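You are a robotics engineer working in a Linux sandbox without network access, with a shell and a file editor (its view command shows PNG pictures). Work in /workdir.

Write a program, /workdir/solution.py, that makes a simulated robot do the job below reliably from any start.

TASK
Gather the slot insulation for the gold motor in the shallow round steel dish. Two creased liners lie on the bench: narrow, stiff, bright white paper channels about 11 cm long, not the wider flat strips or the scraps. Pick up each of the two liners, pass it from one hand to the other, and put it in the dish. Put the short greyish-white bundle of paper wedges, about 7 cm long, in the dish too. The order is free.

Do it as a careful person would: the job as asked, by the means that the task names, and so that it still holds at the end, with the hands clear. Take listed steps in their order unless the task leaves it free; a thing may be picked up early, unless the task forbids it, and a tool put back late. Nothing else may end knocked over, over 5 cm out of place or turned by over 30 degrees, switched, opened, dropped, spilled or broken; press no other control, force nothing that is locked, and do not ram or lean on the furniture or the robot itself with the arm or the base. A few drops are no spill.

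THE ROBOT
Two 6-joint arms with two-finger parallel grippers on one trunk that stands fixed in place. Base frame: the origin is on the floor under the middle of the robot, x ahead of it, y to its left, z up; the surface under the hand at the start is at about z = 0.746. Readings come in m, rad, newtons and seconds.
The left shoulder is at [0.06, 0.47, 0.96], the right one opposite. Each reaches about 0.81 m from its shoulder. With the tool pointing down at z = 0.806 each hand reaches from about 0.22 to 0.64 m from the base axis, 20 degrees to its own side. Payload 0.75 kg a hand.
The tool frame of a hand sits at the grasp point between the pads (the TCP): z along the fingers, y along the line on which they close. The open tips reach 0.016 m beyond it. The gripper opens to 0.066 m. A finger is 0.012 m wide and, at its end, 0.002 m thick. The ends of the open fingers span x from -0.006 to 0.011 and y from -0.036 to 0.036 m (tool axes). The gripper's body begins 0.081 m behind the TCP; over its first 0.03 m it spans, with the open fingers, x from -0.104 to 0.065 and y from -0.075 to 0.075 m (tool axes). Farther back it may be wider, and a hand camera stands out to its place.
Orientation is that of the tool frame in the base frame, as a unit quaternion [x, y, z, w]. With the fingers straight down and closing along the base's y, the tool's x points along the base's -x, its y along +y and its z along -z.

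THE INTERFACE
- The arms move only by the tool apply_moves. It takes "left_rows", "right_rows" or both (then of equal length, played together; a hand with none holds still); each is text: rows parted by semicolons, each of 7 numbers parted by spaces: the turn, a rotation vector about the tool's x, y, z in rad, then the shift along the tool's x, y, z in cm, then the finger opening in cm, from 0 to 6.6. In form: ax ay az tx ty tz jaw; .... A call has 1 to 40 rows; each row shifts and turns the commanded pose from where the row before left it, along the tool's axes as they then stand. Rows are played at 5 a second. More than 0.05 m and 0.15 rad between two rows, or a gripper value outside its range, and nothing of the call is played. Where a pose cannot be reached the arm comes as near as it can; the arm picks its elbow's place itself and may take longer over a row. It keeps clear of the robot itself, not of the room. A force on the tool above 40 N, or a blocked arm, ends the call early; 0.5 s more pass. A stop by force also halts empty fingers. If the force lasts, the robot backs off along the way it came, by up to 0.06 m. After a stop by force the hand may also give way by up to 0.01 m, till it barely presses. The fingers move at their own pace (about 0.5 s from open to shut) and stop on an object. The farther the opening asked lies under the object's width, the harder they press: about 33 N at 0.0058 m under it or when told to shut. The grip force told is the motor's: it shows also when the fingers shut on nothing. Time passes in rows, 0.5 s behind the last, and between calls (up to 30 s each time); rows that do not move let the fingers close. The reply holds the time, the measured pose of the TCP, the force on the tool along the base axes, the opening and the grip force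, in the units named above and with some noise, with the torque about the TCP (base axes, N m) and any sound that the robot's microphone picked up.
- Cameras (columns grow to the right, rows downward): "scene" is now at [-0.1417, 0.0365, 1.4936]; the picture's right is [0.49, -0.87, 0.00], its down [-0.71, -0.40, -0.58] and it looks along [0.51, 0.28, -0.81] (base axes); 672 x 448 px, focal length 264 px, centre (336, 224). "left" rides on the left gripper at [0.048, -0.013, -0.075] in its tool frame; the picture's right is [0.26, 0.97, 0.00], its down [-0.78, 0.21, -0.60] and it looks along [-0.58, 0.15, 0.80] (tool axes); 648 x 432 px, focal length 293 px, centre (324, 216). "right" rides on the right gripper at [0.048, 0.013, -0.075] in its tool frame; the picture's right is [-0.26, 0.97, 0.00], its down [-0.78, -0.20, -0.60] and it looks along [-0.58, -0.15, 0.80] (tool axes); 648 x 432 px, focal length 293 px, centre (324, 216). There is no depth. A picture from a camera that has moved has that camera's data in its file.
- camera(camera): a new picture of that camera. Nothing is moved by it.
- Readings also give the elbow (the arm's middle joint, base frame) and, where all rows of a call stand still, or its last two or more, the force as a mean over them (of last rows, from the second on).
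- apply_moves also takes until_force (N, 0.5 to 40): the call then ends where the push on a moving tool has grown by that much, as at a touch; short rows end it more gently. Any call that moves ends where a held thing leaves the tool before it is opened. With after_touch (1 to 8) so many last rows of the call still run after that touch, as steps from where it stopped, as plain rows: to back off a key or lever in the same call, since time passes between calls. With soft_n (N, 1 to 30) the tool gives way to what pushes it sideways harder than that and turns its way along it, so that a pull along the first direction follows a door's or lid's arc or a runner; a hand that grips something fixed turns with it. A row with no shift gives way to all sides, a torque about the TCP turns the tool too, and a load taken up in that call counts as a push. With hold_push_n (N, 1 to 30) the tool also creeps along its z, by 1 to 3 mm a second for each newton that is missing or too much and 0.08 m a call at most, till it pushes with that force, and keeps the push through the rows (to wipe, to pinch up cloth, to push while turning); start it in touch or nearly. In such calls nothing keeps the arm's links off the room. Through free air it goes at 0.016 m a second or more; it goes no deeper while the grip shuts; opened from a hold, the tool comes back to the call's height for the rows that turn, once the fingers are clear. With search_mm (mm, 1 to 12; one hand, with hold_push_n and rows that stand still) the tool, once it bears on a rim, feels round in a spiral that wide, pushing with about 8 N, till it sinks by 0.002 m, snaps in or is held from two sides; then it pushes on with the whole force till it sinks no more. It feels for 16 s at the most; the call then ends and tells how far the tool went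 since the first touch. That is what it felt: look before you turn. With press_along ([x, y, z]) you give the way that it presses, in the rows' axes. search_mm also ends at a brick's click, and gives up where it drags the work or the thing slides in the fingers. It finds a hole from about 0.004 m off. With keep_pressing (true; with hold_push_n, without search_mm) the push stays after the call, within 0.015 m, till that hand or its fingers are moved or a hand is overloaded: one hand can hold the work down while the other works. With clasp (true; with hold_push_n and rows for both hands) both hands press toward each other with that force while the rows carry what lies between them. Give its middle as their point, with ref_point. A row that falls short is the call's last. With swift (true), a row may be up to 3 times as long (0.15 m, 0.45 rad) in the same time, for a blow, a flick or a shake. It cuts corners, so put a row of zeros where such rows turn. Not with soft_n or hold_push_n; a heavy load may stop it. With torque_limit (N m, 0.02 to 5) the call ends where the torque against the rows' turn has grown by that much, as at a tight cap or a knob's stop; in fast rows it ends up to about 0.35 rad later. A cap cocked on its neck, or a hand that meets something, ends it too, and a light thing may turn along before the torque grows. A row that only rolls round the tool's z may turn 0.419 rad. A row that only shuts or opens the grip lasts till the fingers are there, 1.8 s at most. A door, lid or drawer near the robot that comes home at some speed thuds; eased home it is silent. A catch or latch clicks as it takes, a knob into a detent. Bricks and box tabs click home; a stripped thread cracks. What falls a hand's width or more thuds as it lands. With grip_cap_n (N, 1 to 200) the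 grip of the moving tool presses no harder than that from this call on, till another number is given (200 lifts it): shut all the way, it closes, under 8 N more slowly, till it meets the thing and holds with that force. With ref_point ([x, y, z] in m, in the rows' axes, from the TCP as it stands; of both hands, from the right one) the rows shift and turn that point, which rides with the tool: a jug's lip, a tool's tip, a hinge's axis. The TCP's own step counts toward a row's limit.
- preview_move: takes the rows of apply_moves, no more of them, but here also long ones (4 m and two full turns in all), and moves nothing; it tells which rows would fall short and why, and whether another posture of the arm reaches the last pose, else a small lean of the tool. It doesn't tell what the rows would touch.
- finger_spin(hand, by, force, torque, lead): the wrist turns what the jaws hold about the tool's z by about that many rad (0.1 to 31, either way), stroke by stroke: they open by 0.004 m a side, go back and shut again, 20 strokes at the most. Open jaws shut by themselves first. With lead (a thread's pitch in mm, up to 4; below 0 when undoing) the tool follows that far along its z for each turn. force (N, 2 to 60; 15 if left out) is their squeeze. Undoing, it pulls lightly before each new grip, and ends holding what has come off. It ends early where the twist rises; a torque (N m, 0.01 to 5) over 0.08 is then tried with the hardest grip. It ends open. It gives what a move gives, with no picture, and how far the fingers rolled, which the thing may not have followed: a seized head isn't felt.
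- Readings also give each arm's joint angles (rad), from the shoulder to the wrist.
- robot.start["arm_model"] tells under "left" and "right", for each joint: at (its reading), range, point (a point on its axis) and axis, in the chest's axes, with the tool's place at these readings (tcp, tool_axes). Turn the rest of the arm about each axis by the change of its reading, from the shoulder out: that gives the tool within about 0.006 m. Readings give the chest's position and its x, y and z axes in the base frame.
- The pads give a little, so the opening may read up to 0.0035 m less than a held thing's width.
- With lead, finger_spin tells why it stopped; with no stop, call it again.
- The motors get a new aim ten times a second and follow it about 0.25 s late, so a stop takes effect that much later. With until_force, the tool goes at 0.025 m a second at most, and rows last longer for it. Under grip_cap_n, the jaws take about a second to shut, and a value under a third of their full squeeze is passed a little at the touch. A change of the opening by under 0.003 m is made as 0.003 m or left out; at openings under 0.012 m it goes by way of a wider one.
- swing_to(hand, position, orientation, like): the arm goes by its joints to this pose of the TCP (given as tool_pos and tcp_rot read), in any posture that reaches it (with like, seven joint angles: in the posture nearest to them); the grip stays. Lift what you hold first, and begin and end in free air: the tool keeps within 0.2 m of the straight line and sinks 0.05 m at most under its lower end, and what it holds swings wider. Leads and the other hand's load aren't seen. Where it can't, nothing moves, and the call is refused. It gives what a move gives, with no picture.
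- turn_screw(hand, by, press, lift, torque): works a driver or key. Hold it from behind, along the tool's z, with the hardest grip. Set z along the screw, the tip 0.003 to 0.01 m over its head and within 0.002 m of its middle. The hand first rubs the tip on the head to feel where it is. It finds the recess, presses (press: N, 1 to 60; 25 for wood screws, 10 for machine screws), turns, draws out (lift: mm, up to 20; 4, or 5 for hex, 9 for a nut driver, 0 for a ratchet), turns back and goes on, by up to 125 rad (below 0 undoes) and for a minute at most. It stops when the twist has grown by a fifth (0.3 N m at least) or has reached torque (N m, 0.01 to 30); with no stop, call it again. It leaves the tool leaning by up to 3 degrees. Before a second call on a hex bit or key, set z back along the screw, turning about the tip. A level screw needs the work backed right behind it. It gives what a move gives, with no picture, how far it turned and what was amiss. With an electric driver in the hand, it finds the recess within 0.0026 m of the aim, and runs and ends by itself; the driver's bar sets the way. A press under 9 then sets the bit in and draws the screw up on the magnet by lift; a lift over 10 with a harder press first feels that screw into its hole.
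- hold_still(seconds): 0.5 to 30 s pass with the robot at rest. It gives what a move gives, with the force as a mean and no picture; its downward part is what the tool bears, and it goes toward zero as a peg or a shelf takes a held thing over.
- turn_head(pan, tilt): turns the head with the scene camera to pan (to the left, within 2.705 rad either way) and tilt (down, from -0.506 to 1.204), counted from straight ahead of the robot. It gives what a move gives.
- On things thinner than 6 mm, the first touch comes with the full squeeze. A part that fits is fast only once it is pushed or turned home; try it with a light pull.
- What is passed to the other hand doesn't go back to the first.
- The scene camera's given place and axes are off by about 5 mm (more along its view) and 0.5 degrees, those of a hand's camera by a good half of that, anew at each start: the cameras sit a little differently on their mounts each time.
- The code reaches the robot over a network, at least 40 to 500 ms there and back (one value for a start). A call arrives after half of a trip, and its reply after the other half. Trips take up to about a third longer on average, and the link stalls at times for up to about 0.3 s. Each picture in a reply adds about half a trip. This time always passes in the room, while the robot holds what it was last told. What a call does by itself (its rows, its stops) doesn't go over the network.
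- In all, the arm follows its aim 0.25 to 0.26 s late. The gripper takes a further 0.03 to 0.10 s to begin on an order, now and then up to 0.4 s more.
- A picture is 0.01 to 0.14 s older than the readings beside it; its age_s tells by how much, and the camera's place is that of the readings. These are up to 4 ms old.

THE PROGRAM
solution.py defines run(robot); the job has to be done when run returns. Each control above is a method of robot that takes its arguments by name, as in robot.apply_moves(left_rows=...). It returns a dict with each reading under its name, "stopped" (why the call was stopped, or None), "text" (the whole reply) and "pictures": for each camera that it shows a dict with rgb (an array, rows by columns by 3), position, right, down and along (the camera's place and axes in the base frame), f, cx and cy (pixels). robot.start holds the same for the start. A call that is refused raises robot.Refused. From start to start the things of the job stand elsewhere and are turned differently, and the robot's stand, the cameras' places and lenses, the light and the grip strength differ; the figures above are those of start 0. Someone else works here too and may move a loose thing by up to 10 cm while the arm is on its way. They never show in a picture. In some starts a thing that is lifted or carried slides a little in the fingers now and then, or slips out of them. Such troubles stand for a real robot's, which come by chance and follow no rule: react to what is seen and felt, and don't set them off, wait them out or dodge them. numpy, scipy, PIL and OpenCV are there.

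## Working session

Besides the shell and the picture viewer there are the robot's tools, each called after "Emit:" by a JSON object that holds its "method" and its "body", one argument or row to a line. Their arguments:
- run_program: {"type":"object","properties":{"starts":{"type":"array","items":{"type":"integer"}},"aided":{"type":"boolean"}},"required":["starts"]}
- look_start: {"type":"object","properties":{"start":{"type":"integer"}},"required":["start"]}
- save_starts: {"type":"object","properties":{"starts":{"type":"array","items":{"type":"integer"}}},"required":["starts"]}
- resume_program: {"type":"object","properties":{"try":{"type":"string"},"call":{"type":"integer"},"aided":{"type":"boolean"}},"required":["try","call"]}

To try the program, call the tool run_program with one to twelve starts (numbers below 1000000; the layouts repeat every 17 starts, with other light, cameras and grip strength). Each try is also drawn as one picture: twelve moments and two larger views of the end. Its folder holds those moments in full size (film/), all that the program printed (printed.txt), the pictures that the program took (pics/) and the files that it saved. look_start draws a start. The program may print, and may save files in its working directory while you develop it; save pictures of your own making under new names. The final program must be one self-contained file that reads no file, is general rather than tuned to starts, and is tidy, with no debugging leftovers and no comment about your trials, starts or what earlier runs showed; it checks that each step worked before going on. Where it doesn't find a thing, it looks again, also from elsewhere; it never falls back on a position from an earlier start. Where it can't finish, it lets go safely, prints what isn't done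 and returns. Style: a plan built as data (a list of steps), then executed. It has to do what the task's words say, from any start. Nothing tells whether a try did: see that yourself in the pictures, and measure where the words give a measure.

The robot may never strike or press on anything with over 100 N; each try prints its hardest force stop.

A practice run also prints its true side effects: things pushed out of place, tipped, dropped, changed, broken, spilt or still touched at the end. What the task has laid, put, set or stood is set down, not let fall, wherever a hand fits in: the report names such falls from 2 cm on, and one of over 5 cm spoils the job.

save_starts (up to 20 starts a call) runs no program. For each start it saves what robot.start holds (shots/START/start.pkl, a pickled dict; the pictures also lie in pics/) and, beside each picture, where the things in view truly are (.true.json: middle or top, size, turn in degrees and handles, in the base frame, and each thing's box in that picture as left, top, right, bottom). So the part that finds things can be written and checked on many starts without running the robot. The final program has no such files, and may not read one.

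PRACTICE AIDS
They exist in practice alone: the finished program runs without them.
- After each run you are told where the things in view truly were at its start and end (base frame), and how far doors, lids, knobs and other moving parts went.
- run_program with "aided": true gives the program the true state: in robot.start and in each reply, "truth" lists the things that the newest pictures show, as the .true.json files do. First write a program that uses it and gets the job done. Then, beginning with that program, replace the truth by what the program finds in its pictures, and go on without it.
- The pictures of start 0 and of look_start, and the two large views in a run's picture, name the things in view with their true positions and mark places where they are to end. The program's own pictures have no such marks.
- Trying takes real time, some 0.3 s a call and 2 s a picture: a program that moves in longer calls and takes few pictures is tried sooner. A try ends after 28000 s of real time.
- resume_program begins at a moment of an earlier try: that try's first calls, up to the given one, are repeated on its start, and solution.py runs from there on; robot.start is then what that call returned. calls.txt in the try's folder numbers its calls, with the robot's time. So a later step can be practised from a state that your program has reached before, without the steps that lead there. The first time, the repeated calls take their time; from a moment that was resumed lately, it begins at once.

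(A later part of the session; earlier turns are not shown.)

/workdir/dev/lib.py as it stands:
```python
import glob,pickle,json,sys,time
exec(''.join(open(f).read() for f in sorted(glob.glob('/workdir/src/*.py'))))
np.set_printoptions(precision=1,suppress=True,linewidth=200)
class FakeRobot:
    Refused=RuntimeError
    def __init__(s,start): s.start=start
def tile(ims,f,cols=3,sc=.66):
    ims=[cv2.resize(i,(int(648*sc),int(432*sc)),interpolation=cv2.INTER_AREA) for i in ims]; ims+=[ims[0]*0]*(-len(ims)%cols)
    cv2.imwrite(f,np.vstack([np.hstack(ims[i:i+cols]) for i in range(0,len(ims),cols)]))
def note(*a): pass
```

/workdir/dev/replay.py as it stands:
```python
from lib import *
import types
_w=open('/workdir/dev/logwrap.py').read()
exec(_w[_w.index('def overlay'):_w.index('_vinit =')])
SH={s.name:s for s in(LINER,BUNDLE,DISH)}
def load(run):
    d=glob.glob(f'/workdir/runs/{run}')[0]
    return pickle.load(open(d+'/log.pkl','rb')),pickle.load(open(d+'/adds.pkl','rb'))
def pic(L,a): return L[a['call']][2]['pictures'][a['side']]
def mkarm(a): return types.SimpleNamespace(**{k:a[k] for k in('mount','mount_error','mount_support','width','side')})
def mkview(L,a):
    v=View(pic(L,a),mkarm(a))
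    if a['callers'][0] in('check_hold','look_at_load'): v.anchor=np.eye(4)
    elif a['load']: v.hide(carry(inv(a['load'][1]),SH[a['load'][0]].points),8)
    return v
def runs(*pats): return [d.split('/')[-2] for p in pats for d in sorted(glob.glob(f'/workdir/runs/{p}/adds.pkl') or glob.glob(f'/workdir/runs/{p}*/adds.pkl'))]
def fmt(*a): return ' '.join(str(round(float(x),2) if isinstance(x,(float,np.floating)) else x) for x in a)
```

Emit:
{"method": "run_program", "body": {
  "starts": [4009,4001,4010,4011,4012,4013,4014,4015,4016,4017,4018,4019]
}}

```text
start 4009: the program ran to its end; ended at 356 s after 175 calls; force stops 0; side effects: none; picture: runs/037_start4009/film.png
truly, at the start (base frame, m): creased slot liner middle [0.301, 0.118, 0.745], turned 133.0 degrees; steel parts dish middle [0.491, -0.009, 0.762], turned 87.0 degrees; creased slot liner middle [0.205, -0.014, 0.745], turned -124.0 degrees; short wedge bundle middle [0.422, -0.164, 0.748], turned 88.0 degrees; paper scrap middle [0.586, -0.085, 0.742], turned 88.0 degrees; paper offcut middle [0.606, -0.058, 0.741], its own corners [[0.592, -0.051, 0.741], [0.594, -0.067, 0.741], [0.619, -0.064, 0.741], [0.618, -0.048, 0.741]], 100% lying open; open varnish can middle [0.563, -0.276, 0.826], turned 108.0 degrees
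truly, at the end (base frame, m): creased slot liner middle [0.501, -0.022, 0.758], turned -50.0 degrees; steel parts dish middle [0.491, -0.009, 0.762], turned 87.0 degrees; creased slot liner middle [0.485, -0.014, 0.763], turned 41.0 degrees; short wedge bundle middle [0.474, 0.026, 0.769], turned 129.0 degrees; flat liner blank middle [0.421, -0.665, 0.742], its own corners [[0.437, -0.608, 0.741], [0.403, -0.609, 0.741], [0.405, -0.721, 0.741], [0.439, -0.72, 0.741]], 100% lying open; flat liner blank middle [0.426, -0.53, 0.742], its own corners [[0.447, -0.475, 0.741], [0.413, -0.473, 0.741], [0.405, -0.584, 0.741], [0.439, -0.587, 0.741]], 100% lying open
Both liners and the wedge bundle are in the dish.

start 4001: the program ran to its end; ended at 294 s after 145 calls; force stops 0; side effects: none; picture: runs/037_start4001/film.png
truly, at the start (base frame, m): creased slot liner middle [0.35, 0.123, 0.761], turned 68.0 degrees; steel parts dish middle [0.535, 0.083, 0.779], turned -19.0 degrees; creased slot liner middle [0.357, 0.055, 0.761], turned 90.0 degrees; short wedge bundle middle [0.524, -0.173, 0.765], turned 87.0 degrees; open varnish can middle [0.663, -0.288, 0.843], turned 107.0 degrees
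truly, at the end (base frame, m): creased slot liner middle [0.536, 0.082, 0.781], turned 141.0 degrees; steel parts dish middle [0.535, 0.083, 0.779], turned -19.0 degrees; creased slot liner middle [0.54, 0.09, 0.775], turned 58.0 degrees; short wedge bundle middle [0.522, 0.058, 0.788], turned 133.0 degrees; flat liner blank middle [0.521, -0.538, 0.758], its own corners [[0.543, -0.484, 0.758], [0.509, -0.481, 0.758], [0.499, -0.593, 0.758], [0.533, -0.596, 0.758]], 100% lying open; flat liner blank middle [0.514, -0.673, 0.758], its own corners [[0.531, -0.617, 0.758], [0.497, -0.617, 0.758], [0.496, -0.729, 0.758], [0.53, -0.729, 0.758]], 100% lying open; wooden tamping stick middle [0.633, -0.542, 0.765], turned 71.0 degrees; white wire offcut middle [0.631, -0.407, 0.759], turned 87.0 degrees
Both liners and the wedge bundle are in the dish.

start 4010: the program ran to its end; ended at 304 s after 147 calls; force stops 0; side effects: none; picture: runs/037_start4010/film.png
truly, at the start (base frame, m): creased slot liner middle [0.391, 0.185, 0.757], turned -120.0 degrees; steel parts dish middle [0.499, 0.003, 0.775], turned -26.0 degrees; creased slot liner middle [0.355, -0.057, 0.757], turned -160.0 degrees; short wedge bundle middle [0.47, -0.162, 0.761], turned 94.0 degrees
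truly, at the end (base frame, m): creased slot liner middle [0.506, -0.005, 0.771], turned -50.0 degrees; steel parts dish middle [0.499, 0.003, 0.775], turned -26.0 degrees; creased slot liner middle [0.501, 0.0, 0.777], turned 41.0 degrees; short wedge bundle middle [0.492, -0.002, 0.786], turned 141.0 degrees; flat liner blank middle [0.515, -0.524, 0.754], its own corners [[0.529, -0.468, 0.754], [0.496, -0.469, 0.754], [0.5, -0.581, 0.754], [0.534, -0.58, 0.754]], 100% lying open; flat liner blank middle [0.525, -0.659, 0.754], its own corners [[0.535, -0.601, 0.754], [0.501, -0.606, 0.754], [0.515, -0.717, 0.754], [0.549, -0.712, 0.754]], 100% lying open; wooden tamping stick middle [0.626, -0.513, 0.761], turned 79.0 degrees; white wire offcut middle [0.607, -0.38, 0.755], turned 94.0 degrees; open varnish can middle [0.623, -0.257, 0.839], turned 114.0 degrees
Both liners and the wedge bundle are in the dish.

start 4011: the program ran to its end; ended at 254 s after 142 calls; force stops 0; side effects: none; picture: runs/037_start4011/film.png
truly, at the start (base frame, m): creased slot liner middle [0.439, 0.219, 0.745], turned 49.0 degrees; steel parts dish middle [0.466, 0.038, 0.763], turned 32.0 degrees; creased slot liner middle [0.297, 0.057, 0.745], turned -148.0 degrees; short wedge bundle middle [0.494, -0.118, 0.749], turned 95.0 degrees; paper scrap middle [0.543, 0.252, 0.743], turned 95.0 degrees; open varnish can middle [0.648, -0.211, 0.827], turned 115.0 degrees; paper offcut middle [0.663, 0.011, 0.742], its own corners [[0.649, 0.016, 0.742], [0.652, 0.0, 0.742], [0.677, 0.006, 0.742], [0.674, 0.022, 0.742]], 100% lying open; paper scrap middle [0.646, -0.019, 0.742], turned 95.0 degrees; red wire offcut middle [0.702, -0.066, 0.743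], turned 95.0 degrees
truly, at the end (base frame, m): creased slot liner middle [0.476, 0.028, 0.759], turned 130.0 degrees; steel parts dish middle [0.466, 0.038, 0.763], turned 32.0 degrees; creased slot liner middle [0.473, 0.033, 0.766], turned 51.0 degrees; short wedge bundle middle [0.462, 0.035, 0.775], turned 140.0 degrees; flat liner blank middle [0.545, -0.48, 0.742], its own corners [[0.559, -0.423, 0.742], [0.525, -0.425, 0.742], [0.531, -0.537, 0.742], [0.565, -0.535, 0.742]], 100% lying open; flat liner blank middle [0.557, -0.615, 0.742], its own corners [[0.566, -0.557, 0.742], [0.533, -0.562, 0.742], [0.549, -0.673, 0.742], [0.582, -0.668, 0.742]], 100% lying open
Both liners and the wedge bundle are in the dish.

start 4012: the program ran to its end; ended at 295 s after 162 calls; force stops 0; side effects: none; picture: runs/037_start4012/film.png
truly, at the start (base frame, m): creased slot liner middle [0.324, 0.257, 0.746], turned 155.0 degrees; steel parts dish middle [0.49, 0.094, 0.763], turned 98.0 degrees; creased slot liner middle [0.257, -0.017, 0.746], turned -5.0 degrees; short wedge bundle middle [0.392, -0.117, 0.749], turned 93.0 degrees; open varnish can middle [0.542, -0.217, 0.827], turned 113.0 degrees; paper scrap middle [0.549, -0.025, 0.743], turned 93.0 degrees; paper offcut middle [0.567, 0.005, 0.743], its own corners [[0.553, 0.01, 0.742], [0.556, -0.006, 0.742], [0.581, -0.001, 0.742], [0.578, 0.015, 0.742]], 100% lying open; red wire offcut middle [0.602, -0.074, 0.744], turned 93.0 degrees; white wire offcut middle [0.524, -0.338, 0.744], turned 93.0 degrees; flat steel bar middle [0.582, -0.318, 0.748], turned 147.0 degrees
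truly, at the end (base frame, m): creased slot liner middle [0.51, 0.121, 0.776], turned 145.0 degrees; steel parts dish middle [0.49, 0.093, 0.763], turned 98.0 degrees; creased slot liner middle [0.499, 0.104, 0.759], turned -120.0 degrees; short wedge bundle middle [0.477, 0.079, 0.772], turned 141.0 degrees; flat liner blank middle [0.427, -0.481, 0.743], its own corners [[0.443, -0.425, 0.742], [0.409, -0.425, 0.742], [0.411, -0.537, 0.742], [0.445, -0.537, 0.743]], 100% lying open; flat liner blank middle [0.434, -0.616, 0.743], its own corners [[0.445, -0.558, 0.742], [0.411, -0.562, 0.742], [0.422, -0.673, 0.742], [0.456, -0.67, 0.742]], 100% lying open; wooden tamping stick middle [0.539, -0.472, 0.749], turned 77.0 degrees; white wire offcut middle [0.524, -0.338, 0.744], turned 93.0 degrees; open varnish can middle [0.542, -0.217, 0.827], turned 113.0 degrees; flux tin lid middle [0.661, -0.575, 0.797], turned -107.0 degrees; flat steel bar middle [0.582, -0.318, 0.748], turned 147.0 degrees
Both liners and the wedge bundle are in the dish.

start 4013: the program ran to its end; ended at 428 s after 227 calls; force stops 0; side effects: none; picture: runs/037_start4013/film.png
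truly, at the start (base frame, m): creased slot liner middle [0.504, 0.233, 0.76], turned -20.0 degrees; steel parts dish middle [0.648, 0.113, 0.777], turned -94.0 degrees; creased slot liner middle [0.409, 0.089, 0.76], turned -61.0 degrees; short wedge bundle middle [0.532, -0.104, 0.763], turned 83.0 degrees
truly, at the end (base frame, m): creased slot liner middle [0.642, 0.107, 0.773], turned 60.0 degrees; steel parts dish middle [0.648, 0.113, 0.777], turned -94.0 degrees; creased slot liner middle [0.655, 0.124, 0.773], turned -120.0 degrees; short wedge bundle middle [0.645, 0.113, 0.784], turned -120.0 degrees; flat liner blank middle [0.506, -0.468, 0.757], its own corners [[0.532, -0.415, 0.756], [0.498, -0.41, 0.756], [0.481, -0.521, 0.756], [0.515, -0.526, 0.756]], 100% lying open; flat liner blank middle [0.491, -0.602, 0.757], its own corners [[0.511, -0.547, 0.756], [0.477, -0.545, 0.756], [0.47, -0.657, 0.756], [0.504, -0.659, 0.756]], 100% lying open; wooden tamping stick middle [0.618, -0.478, 0.763], turned 68.0 degrees
Both liners and the wedge bundle are in the dish.

start 4014: the program ran to its end; ended at 377 s after 185 calls; force stops 0; side effects: none; picture: runs/037_start4014/film.png
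truly, at the start (base frame, m): creased slot liner middle [0.396, 0.18, 0.761], turned -52.0 degrees; steel parts dish middle [0.577, 0.087, 0.778], turned 102.0 degrees; creased slot liner middle [0.376, -0.127, 0.761], turned 63.0 degrees; short wedge bundle middle [0.477, -0.143, 0.764], turned 90.0 degrees; open varnish can middle [0.621, -0.25, 0.842], turned 110.0 degrees; white wire offcut middle [0.596, -0.37, 0.758], turned 90.0 degrees; paper scrap middle [0.638, -0.058, 0.758], turned 90.0 degrees; red wire offcut middle [0.689, -0.11, 0.759], turned 90.0 degrees; paper offcut middle [0.657, -0.03, 0.757], its own corners [[0.644, -0.024, 0.757], [0.646, -0.039, 0.757], [0.671, -0.036, 0.757], [0.669, -0.02, 0.757]], 100% lying open; flat steel bar middle [0.656, -0.353, 0.762], turned 144.0 degrees; flat liner blank middle [0.493, -0.508, 0.758], its own corners [[0.512, -0.452, 0.757], [0.478, -0.451, 0.757], [0.474, -0.563, 0.757], [0.508, -0.564, 0.757]], 100% lying open; wooden tamping stick middle [0.605, -0.505, 0.764], turned 74.0 degrees
truly, at the end (base frame, m): creased slot liner middle [0.574, 0.077, 0.774], turned -121.0 degrees; steel parts dish middle [0.577, 0.087, 0.778], turned 102.0 degrees; creased slot liner middle [0.588, 0.103, 0.774], turned 57.0 degrees; short wedge bundle middle [0.578, 0.089, 0.785], turned -131.0 degrees; flat liner blank middle [0.493, -0.508, 0.758], its own corners [[0.512, -0.452, 0.757], [0.478, -0.451, 0.757], [0.474, -0.563, 0.757], [0.508, -0.564, 0.757]], 100% lying open; flat liner blank middle [0.493, -0.643, 0.758], its own corners [[0.507, -0.586, 0.757], [0.473, -0.587, 0.757], [0.478, -0.699, 0.757], [0.512, -0.698, 0.757]], 100% lying open; wooden tamping stick middle [0.605, -0.505, 0.764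], turned 74.0 degrees; white wire offcut middle [0.596, -0.37, 0.758], turned 90.0 degrees; open varnish can middle [0.621, -0.25, 0.842], turned 110.0 degrees
Both liners and the wedge bundle are in the dish.

start 4015: the program ran to its end; ended at 460 s after 209 calls; force stops 0; side effects: none; picture: runs/037_start4015/film.png
truly, at the start (base frame, m): creased slot liner middle [0.357, 0.262, 0.761], turned -147.0 degrees; steel parts dish middle [0.52, 0.125, 0.778], turned -10.0 degrees; creased slot liner middle [0.352, 0.055, 0.761], turned -82.0 degrees; short wedge bundle middle [0.42, -0.115, 0.764], turned 89.0 degrees; paper scrap middle [0.512, 0.247, 0.759], turned 89.0 degrees; open varnish can middle [0.563, -0.225, 0.843], turned 109.0 degrees; paper offcut middle [0.603, -0.005, 0.758], its own corners [[0.589, 0.001, 0.758], [0.591, -0.015, 0.758], [0.617, -0.012, 0.758], [0.615, 0.004, 0.758]], 100% lying open; paper scrap middle [0.583, -0.033, 0.758], turned 89.0 degrees
truly, at the end (base frame, m): creased slot liner middle [0.514, 0.11, 0.774], turned 68.0 degrees; steel parts dish middle [0.52, 0.125, 0.778], turned -10.0 degrees; creased slot liner middle [0.528, 0.134, 0.774], turned -111.0 degrees; short wedge bundle middle [0.525, 0.126, 0.786], turned -179.0 degrees; flat liner blank middle [0.429, -0.48, 0.758], its own corners [[0.449, -0.425, 0.758], [0.415, -0.423, 0.758], [0.409, -0.535, 0.758], [0.443, -0.537, 0.758]], 100% lying open; flat liner blank middle [0.426, -0.615, 0.758], its own corners [[0.442, -0.558, 0.758], [0.408, -0.559, 0.758], [0.411, -0.671, 0.758], [0.445, -0.67, 0.758]], 100% lying open; wooden tamping stick middle [0.541, -0.479, 0.764], turned 73.0 degrees; white wire offcut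 middle [0.535, -0.345, 0.759], turned 89.0 degrees; open varnish can middle [0.563, -0.225, 0.843], turned 109.0 degrees; flux tin lid middle [0.656, -0.59, 0.812], turned -111.0 degrees; flat steel bar middle [0.595, -0.328, 0.763], turned 143.0 degrees
Both liners and the wedge bundle are in the dish.

start 4016: the program ran to its end; ended at 304 s after 151 calls; force stops 0; side effects: none; picture: runs/037_start4016/film.png
truly, at the start (base frame, m): creased slot liner middle [0.241, 0.123, 0.753], turned -5.0 degrees; steel parts dish middle [0.473, 0.002, 0.77], turned 161.0 degrees; creased slot liner middle [0.238, -0.048, 0.753], turned 77.0 degrees; short wedge bundle middle [0.432, -0.172, 0.756], turned 91.0 degrees; open varnish can middle [0.58, -0.276, 0.834], turned 111.0 degrees; paper scrap middle [0.507, 0.193, 0.75], turned 91.0 degrees; paper scrap middle [0.591, -0.084, 0.75], turned 91.0 degrees
truly, at the end (base frame, m): creased slot liner middle [0.475, 0.005, 0.772], turned 143.0 degrees; steel parts dish middle [0.473, 0.002, 0.77], turned 161.0 degrees; creased slot liner middle [0.487, 0.013, 0.766], turned -132.0 degrees; short wedge bundle middle [0.464, -0.009, 0.782], turned 143.0 degrees; flat liner blank middle [0.458, -0.537, 0.75], its own corners [[0.476, -0.481, 0.749], [0.442, -0.481, 0.749], [0.441, -0.593, 0.749], [0.475, -0.593, 0.749]], 100% lying open; wooden tamping stick middle [0.57, -0.531, 0.756], turned 76.0 degrees; flat liner blank middle [0.461, -0.672, 0.75], its own corners [[0.474, -0.615, 0.749], [0.44, -0.617, 0.749], [0.449, -0.729, 0.749], [0.483, -0.726, 0.749]], 100% lying open; white wire offcut middle [0.558, -0.397, 0.75], turned 91.0 degrees; open varnish can middle [0.58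, -0.276, 0.834], turned 111.0 degrees; flat steel bar middle [0.617, -0.378, 0.754], turned 145.0 degrees
Both liners and the wedge bundle are in the dish.

start 4017: the program ran to its end; ended at 327 s after 183 calls; force stops 0; side effects: none; picture: runs/037_start4017/film.png
truly, at the start (base frame, m): creased slot liner middle [0.344, 0.164, 0.756], turned -64.0 degrees; steel parts dish middle [0.516, 0.127, 0.773], turned -92.0 degrees; creased slot liner middle [0.289, 0.003, 0.756], turned -137.0 degrees; short wedge bundle middle [0.501, -0.075, 0.759], turned 95.0 degrees; open varnish can middle [0.654, -0.169, 0.837], turned 115.0 degrees
truly, at the end (base frame, m): creased slot liner middle [0.514, 0.117, 0.769], turned -111.0 degrees; steel parts dish middle [0.516, 0.127, 0.773], turned -92.0 degrees; creased slot liner middle [0.522, 0.137, 0.769], turned 69.0 degrees; short wedge bundle middle [0.515, 0.127, 0.781], turned -121.0 degrees; flat liner blank middle [0.548, -0.437, 0.753], its own corners [[0.562, -0.38, 0.753], [0.528, -0.382, 0.753], [0.533, -0.494, 0.753], [0.567, -0.492, 0.753]], 100% lying open; flat liner blank middle [0.559, -0.572, 0.753], its own corners [[0.568, -0.514, 0.753], [0.534, -0.518, 0.753], [0.549, -0.629, 0.753], [0.583, -0.625, 0.753]], 100% lying open; paper scrap middle [0.554, 0.295, 0.754], turned 95.0 degrees
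Both liners and the wedge bundle are in the dish.

start 4018: the program ran to its end; ended at 259 s after 137 calls; force stops 0; side effects: none; picture: runs/037_start4018/film.png
truly, at the start (base frame, m): creased slot liner middle [0.35, 0.123, 0.76], turned 68.0 degrees; steel parts dish middle [0.535, 0.083, 0.777], turned -19.0 degrees; creased slot liner middle [0.357, 0.055, 0.76], turned 90.0 degrees; short wedge bundle middle [0.524, -0.173, 0.763], turned 87.0 degrees; open varnish can middle [0.663, -0.287, 0.841], turned 107.0 degrees; paper scrap middle [0.66, 0.377, 0.758], turned 87.0 degrees
truly, at the end (base frame, m): creased slot liner middle [0.535, 0.082, 0.78], turned 140.0 degrees; steel parts dish middle [0.535, 0.083, 0.777], turned -19.0 degrees; creased slot liner middle [0.541, 0.09, 0.773], turned 59.0 degrees; short wedge bundle middle [0.52, 0.065, 0.788], turned 140.0 degrees; flat liner blank middle [0.521, -0.538, 0.757], its own corners [[0.543, -0.484, 0.757], [0.509, -0.481, 0.757], [0.499, -0.592, 0.757], [0.533, -0.595, 0.757]], 100% lying open; flat liner blank middle [0.514, -0.673, 0.757], its own corners [[0.531, -0.617, 0.757], [0.497, -0.617, 0.757], [0.497, -0.729, 0.757], [0.531, -0.729, 0.757]], 100% lying open; wooden tamping stick middle [0.633, -0.541, 0.763], turned 71.0 degrees; white wire offcut middle [0.632, -0.406, 0.758], turned 87.0 degrees
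Both liners and the wedge bundle are in the dish.

start 4019: the program ran to its end; ended at 382 s after 174 calls; force stops 0; side effects: none; picture: runs/037_start4019/film.png
truly, at the start (base frame, m): creased slot liner middle [0.341, 0.164, 0.76], turned -52.0 degrees; steel parts dish middle [0.622, 0.145, 0.777], turned 163.0 degrees; creased slot liner middle [0.436, -0.031, 0.76], turned -15.0 degrees; short wedge bundle middle [0.53, -0.108, 0.763], turned 93.0 degrees; open varnish can middle [0.679, -0.208, 0.841], turned 113.0 degrees; paper scrap middle [0.687, -0.016, 0.757], turned 93.0 degrees; paper offcut middle [0.705, 0.013, 0.756], its own corners [[0.691, 0.019, 0.756], [0.694, 0.003, 0.756], [0.719, 0.008, 0.756], [0.716, 0.023, 0.756]], 100% lying open
truly, at the end (base frame, m): creased slot liner middle [0.616, 0.133, 0.773], turned -112.0 degrees; steel parts dish middle [0.622, 0.145, 0.777], turned 163.0 degrees; creased slot liner middle [0.625, 0.156, 0.773], turned -109.0 degrees; short wedge bundle middle [0.61, 0.158, 0.784], turned -140.0 degrees; flat liner blank middle [0.563, -0.472, 0.756], its own corners [[0.58, -0.416, 0.756], [0.546, -0.416, 0.756], [0.547, -0.528, 0.756], [0.581, -0.527, 0.756]], 100% lying open; flat liner blank middle [0.569, -0.607, 0.756], its own corners [[0.581, -0.549, 0.756], [0.547, -0.552, 0.756], [0.558, -0.664, 0.756], [0.591, -0.661, 0.756]], 100% lying open
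Both liners and the wedge bundle are in the dish.
```

```bash
cd /workdir && grep -n -A14 "put_in_dish" runs/037_start4012/notes.txt | cut -c1-200 | grep -v travel
```

```text
31: 37 86s put_in_dish left 1
33- 39 #8 dish ok 0.96 d [ 3.  -4.9 -0.7] r [-0.3  0.2  0. ] skew [-1.2  2.3  0.4] sz [ 0.1 -1.6] play [ 0.  0. -0.]
34- 40 #9 liner ok 0.96 d [-0.2 -0.1  0.1] r [-0.4  0.8 -0.5] skew [ 0. -0.  0.] sz [-0.   4.3] play [ 0.   1.1 -0. ]
35- 42 #10 dish ok 0.91 d [ 3.8 -4.4 -0.5] r [-0.   0.3 -0. ] skew [-1.1  2.4 -1.1] sz [ 0.5 -1.4] play [ 0.  -0.1 -0.1]
36- 44 #11 dish ok 0.93 d [ 2.8 -5.  -0.6] r [ 0. -0. -0.] skew [-0.7  2.6 -1.2] sz [ 0.7 -1.6] play [-0.2  0.2 -0.1]
37- 51 lower [-1.   0.3  5.1] lag 0.0 Fz 10.8 5.35
38- 51 placed [ 4.5 -9.9 -8.8] wanted [ 5.5 -9.5 -3.7] [-42.3 -35.7  71.5   7.2  31.5 -15.7]
40- 56 115s pick_up left 0
42- 58 mount left [-0.6 -0.1 -1.8] 0.83
43- 58 #12 liner ok 0.92 d [  9.4  -5.4 -10.5] r [0.1 0.1 0.8] skew [-0.  -0.1 -0.4] sz [-0.  -0.9] play [-0.   0.  -0.1]
44- 60 #13 liner ok 0.97 d [ 4.1 -1.9 -9.5] r [0.6 0.2 0.1] skew [-2.5 -0.6 -1.2] sz [-0.1 -0.9] play [ 0.1 -0.4  0. ]
45- 63 #14 liner ok 0.99 d [ 3.5 -1.5 -9.6] r [0.9 0.3 0. ] skew [-2.8 -0.6 -1.4] sz [-0.1 -1. ] play [-0.  -0.3  0.1]
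--
60: 91 187s put_in_dish right 0
62- 93 #19 dish ok 0.98 d [ 7.6  2.1 -2.5] r [ 0.4 -0.3  0. ] skew [ 2.3  0.9 -2. ] sz [ 0.  -1.8] play [ 0.  0. -0.]
63- 94 #20 liner ok 0.64 d [-1.6  0.1  2.1] r [0.6 1.6 0.7] skew [-0. -0. -0.] sz [-0.   0.5] play [ 0.  -1.1 -0.2]
64- 96 #21 dish ok 0.93 d [ 3.7  6.6 -1.6] r [ 0.8 -0.2 -0. ] skew [ 1.   0.5 -3.7] sz [ 0.1 -1.6] play [ 0.1 -0.1  0. ]
65- 98 #22 dish ok 0.92 d [ 3.8  6.5 -2. ] r [ 0.6 -0.2 -0. ] skew [ 1.   0.6 -3.7] sz [ 0.2 -0.9] play [-0.1  0.2 -0.2]
66-114 lower [0.1 0.6 1.7] lag 18.51 Fz 9.3 5.4
67-114 placed [  0.1  -0.6 -12.8] wanted [  0.    0.  -11.1] [ 52.6 -16.9  38.3  -0.5  31.6   6.3]
69-119 230s pick_up right 2
71-121 #23 wedge ok 0.89 d [ 5.  -0.3 -9.6] r [0.1 0.6 2.8] skew [-0.6 -3.2 -0.5] sz [-0.8  1.1] play [-0.   0.  -0.1]
72-123 #24 wedge ok 0.82 d [ 7.7 -1.1 -8.2] r [-0.1  0.3  3.2] skew [-0.1 -4.3 -1. ] sz [-0.7  1.9] play [ 0.2 -0.   0.1]
73-126 #25 wedge ok 0.79 d [ 4.2  0.2 -8. ] r [0.  0.8 2.2] skew [-0.5 -3.5 -2. ] sz [-1.4  0.7] play [-0.7 -0.3 -0.2]
74-134 lower [-0.8  0.3  0.6] lag 0.0 Fz 9.8 6.2
--
78:137 258s put_in_dish right 2
80-139 #27 dish ok 0.97 d [ 3.  -5.4  0.7] r [ 0.4 -0.3 -0. ] skew [ 2.2  0.8 -1.9] sz [ 0.1 -0.9] play [-0.  0.  0.]
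81-141 #28 dish ok 0.87 d [-0.   0.7 -0. ] r [ 0.7 -0.3 -0. ] skew [ 0.8  0.5 -3.8] sz [ 0.8 -0.7] play [ 0.2 -0.2 -0.2]
82-143 #29 dish ok 0.95 d [ 0.4  0.3 -0.2] r [ 0.6 -0.2 -0. ] skew [ 1.   0.5 -3.8] sz [ 0.8 -0.5] play [-0.   0.2 -0. ]
83-155 lower [-1.3 -1.6 -5. ] lag 0.0 Fz 4.1 4.7
84-155 placed [ -9.   10.9 -16.8] wanted [ -7.7   9.2 -21.8] [ 52.6 -21.3  45.6  -0.5  29.    7. ]
86-160 294s confirm
```

View /workdir/runs/037_start4012/film.png

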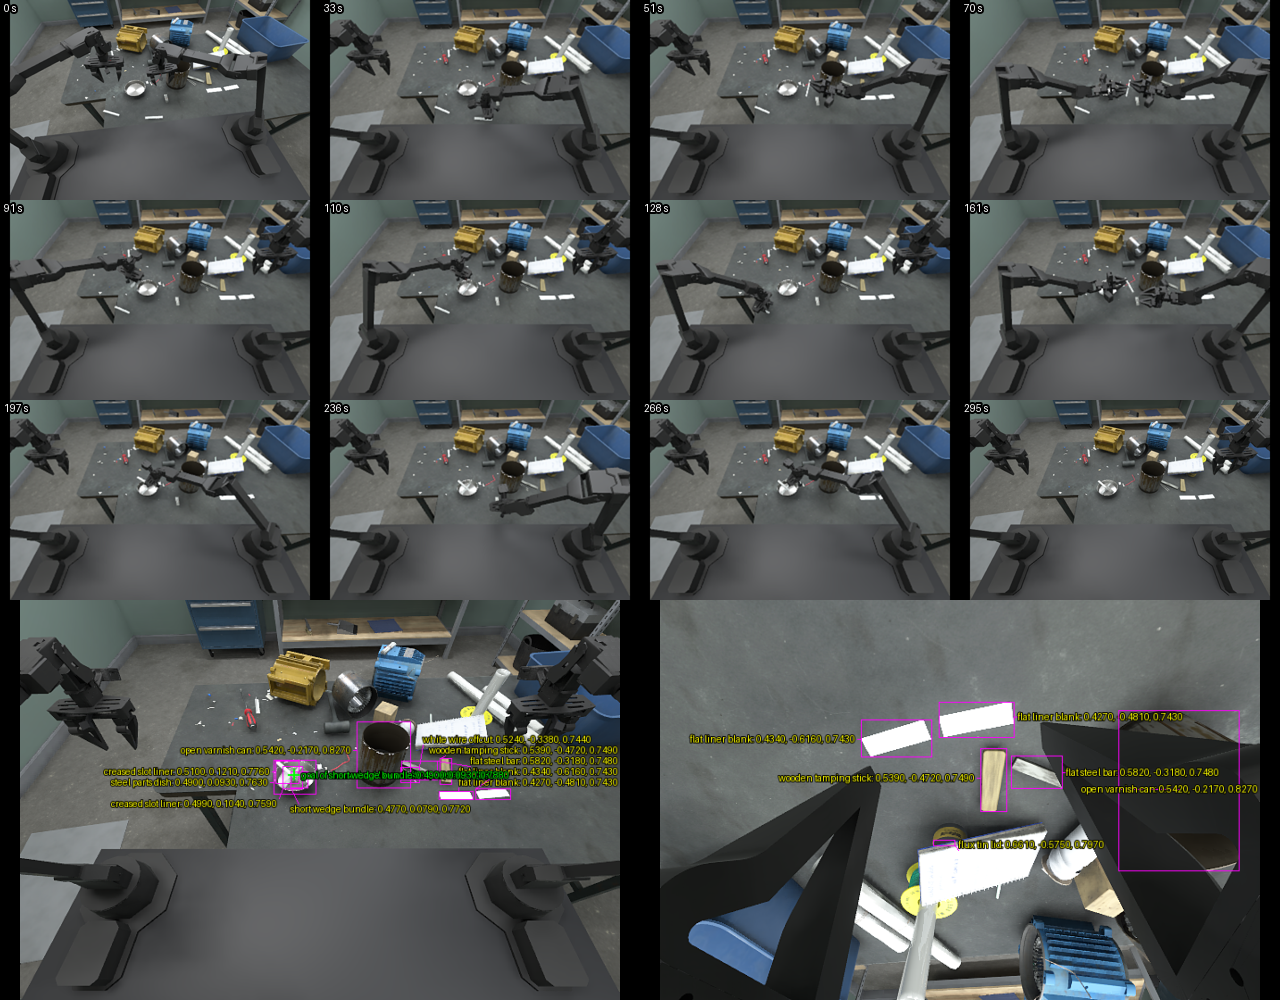

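```bash
cd /workdir/dev; python - <<'E'
from replay import *
L,A=load('037_start4012')
ims=[cv2.imread(f'/workdir/runs/037_start4012/ov{k:03}.jpg') for k in (18,20,22)]
for i,(n,k,r) in enumerate(L):
    if n=='camera' and k['camera']=='right' and (114<i<120 or i in(139,) or i>155):
        print(i); ims.append(np.asarray(r['pictures']['right']['rgb'],np.uint8)[...,::-1])
cv2.imwrite('/workdir/pics/v.png',np.vstack([np.hstack(ims[:3]),np.hstack(ims[3:6])]))
for i in range(97,118):
    n,k,r=L[i]
    if 'right_tool_pos' in r: print(i,np.array(r['right_tool_pos'])*1e3,r['right_ft_force'],r['right_grip_width'],r['right_grip_force'])
E
```

```text
117
139
158
97 [481.2  80.5 816.3] [2.4, 2.3, 4.8] 0.0138 15.4
99 [481.6  80.4 796.7] [3.9, 3.7, 4.3] 0.0138 15.0
100 [481.1  80.1 794.4] [4.2, 5.3, 5.4] 0.0138 14.7
101 [480.9  80.1 791.1] [-1.4, -2.4, 5.4] 0.0138 15.3
102 [480.5  79.4 789.3] [1.2, 1.1, 5.1] 0.0137 15.1
103 [479.8  78.4 784. ] [-9.8, -12.9, 6.6] 0.0137 14.6
104 [481.3  80.5 781.8] [-7.1, -7.0, 6.5] 0.0137 14.5
105 [481.4  81.  781.2] [7.4, 11.2, 6.3] 0.0137 14.7
106 [482.4  81.  780.1] [10.4, 14.0, 4.3] 0.0139 15.4
107 [482.3  80.9 780.1] [-4.5, -5.5, 6.5] 0.0138 15.3
108 [482.   80.3 779.7] [4.9, 6.1, 3.4] 0.0138 15.1
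109 [481.1  79.8 779.9] [-0.1, -0.1, 5.6] 0.0138 15.6
110 [481.2  79.9 779.8] [13.5, 17.2, 5.9] 0.0138 15.1
111 [481.   79.8 779.8] [11.2, 11.1, 4.9] 0.0138 15.4
112 [480.8  79.3 779.9] [-3.5, -2.0, 5.2] 0.0138 15.1
113 [480.6  79.4 779.9] [-6.2, -11.1, 7.2] 0.0138 15.1
114 [480.6  79.5 779.8] [-15.2, -21.2, 9.3] 0.0138 15.1
115 [479.6  79.6 777.1] [-1.4, -3.1, 7.4] 0.0219 0.3
116 [478.   80.  882.9] [0.1, 1.1, -9.1] 0.0218 0.0
```

View /workdir/pics/v.png

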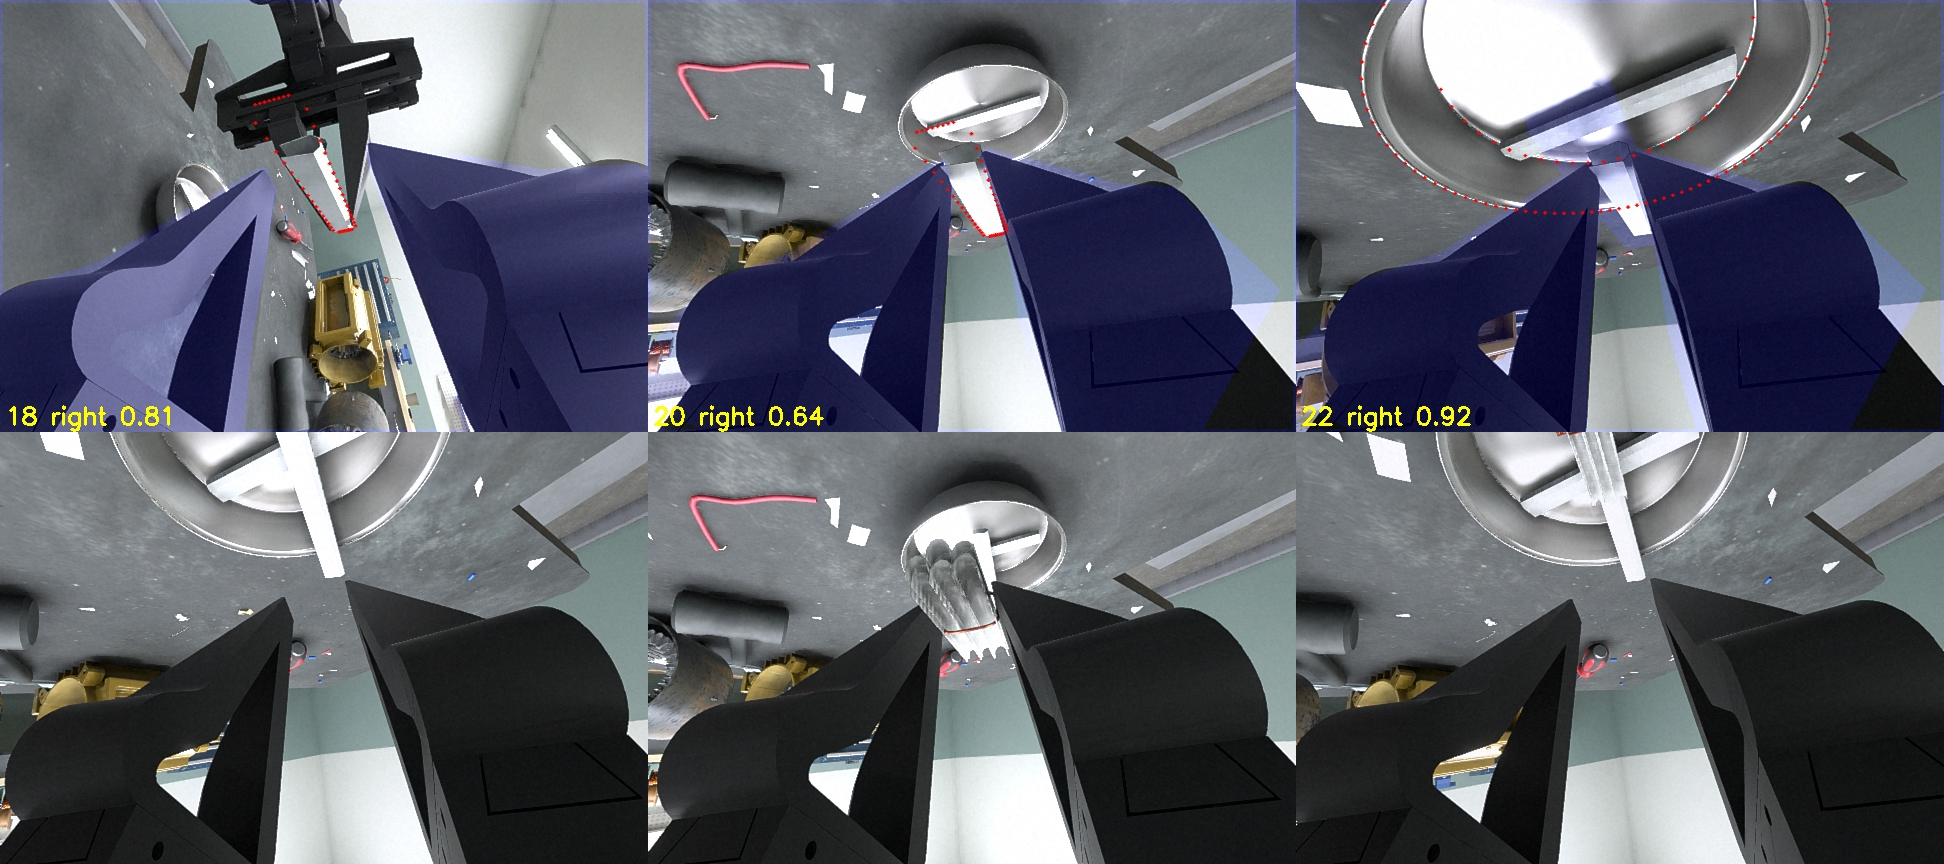

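```bash
cd /workdir; grep -E "#1[5-8] |meet|take|closed|touch" runs/037_start4012/notes.txt | cut -c1-200; cd dev; python - <<'E'
from replay import *
L,A=load('037_start4012')
ims=[cv2.resize(cv2.imread(f'/workdir/runs/037_start4012/ov{k:03}.jpg')[40:290,190:440],None,fx=2.6,fy=2.6,interpolation=cv2.INTER_CUBIC) for k in (16,17,18)]
cv2.imwrite('/workdir/pics/v.png',np.hstack(ims))
E
```

```text
 17 touch [ 0.6  1.  -0.4] grip [-12.5  -9.4 178.9]
 18 closed right 14.2 14.2
 19 meet [340.  -50.  962.1] -15.0 lean -20.0
 31 take [-0.2  0.8 -0.3] [-0.1 -0.2  0.3]
 32 closed left 14.0 15.3
 70 #15 liner ok 0.97 d [ 3.3 -1.4 -9.7] r [ 1.7  0.4 -0.1] skew [-2.8 -0.6 -1.5] sz [-0. -1.] play [-0.  -0.3 -0.1]
 70 touch [-0.8 -0.   0.2] grip [  0.   0. 180.]
 71 closed left 14.1 16.0
 72 meet [340.  -50.  962.6] 15.0 lean -36.0
 77 #16 liner ok 0.75 d [ -0.2 -24.6  -0.9] r [-0.6  1.6  1.9] skew [-0.1 -0.2 -1. ] sz [0.  2.1] play [0.  0.  0.1]
 79 #17 liner ok 0.81 d [ -8.2 -37.3   1.2] r [-2.1  0.3  1.2] skew [ 2.4 -3.2 -3.2] sz [ 0.  -5.1] play [-0.  -0.3  0.7]
 82 #18 liner ok 0.81 d [ -6.3 -30.6   1.1] r [-2.4  1.8  0.7] skew [ 2.2 -0.6 -3.5] sz [ 0.1 -2. ] play [-0.6 -0.  -1.2]
 86 take [0.9 0.7 0.8] [-0.2  0.2 -0.2]
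 87 closed right 14.1 15.4
135 touch [ 0.6  0.8 -0.3] grip [  0. -36.   0.]
136 closed right 20.3 14.5
```

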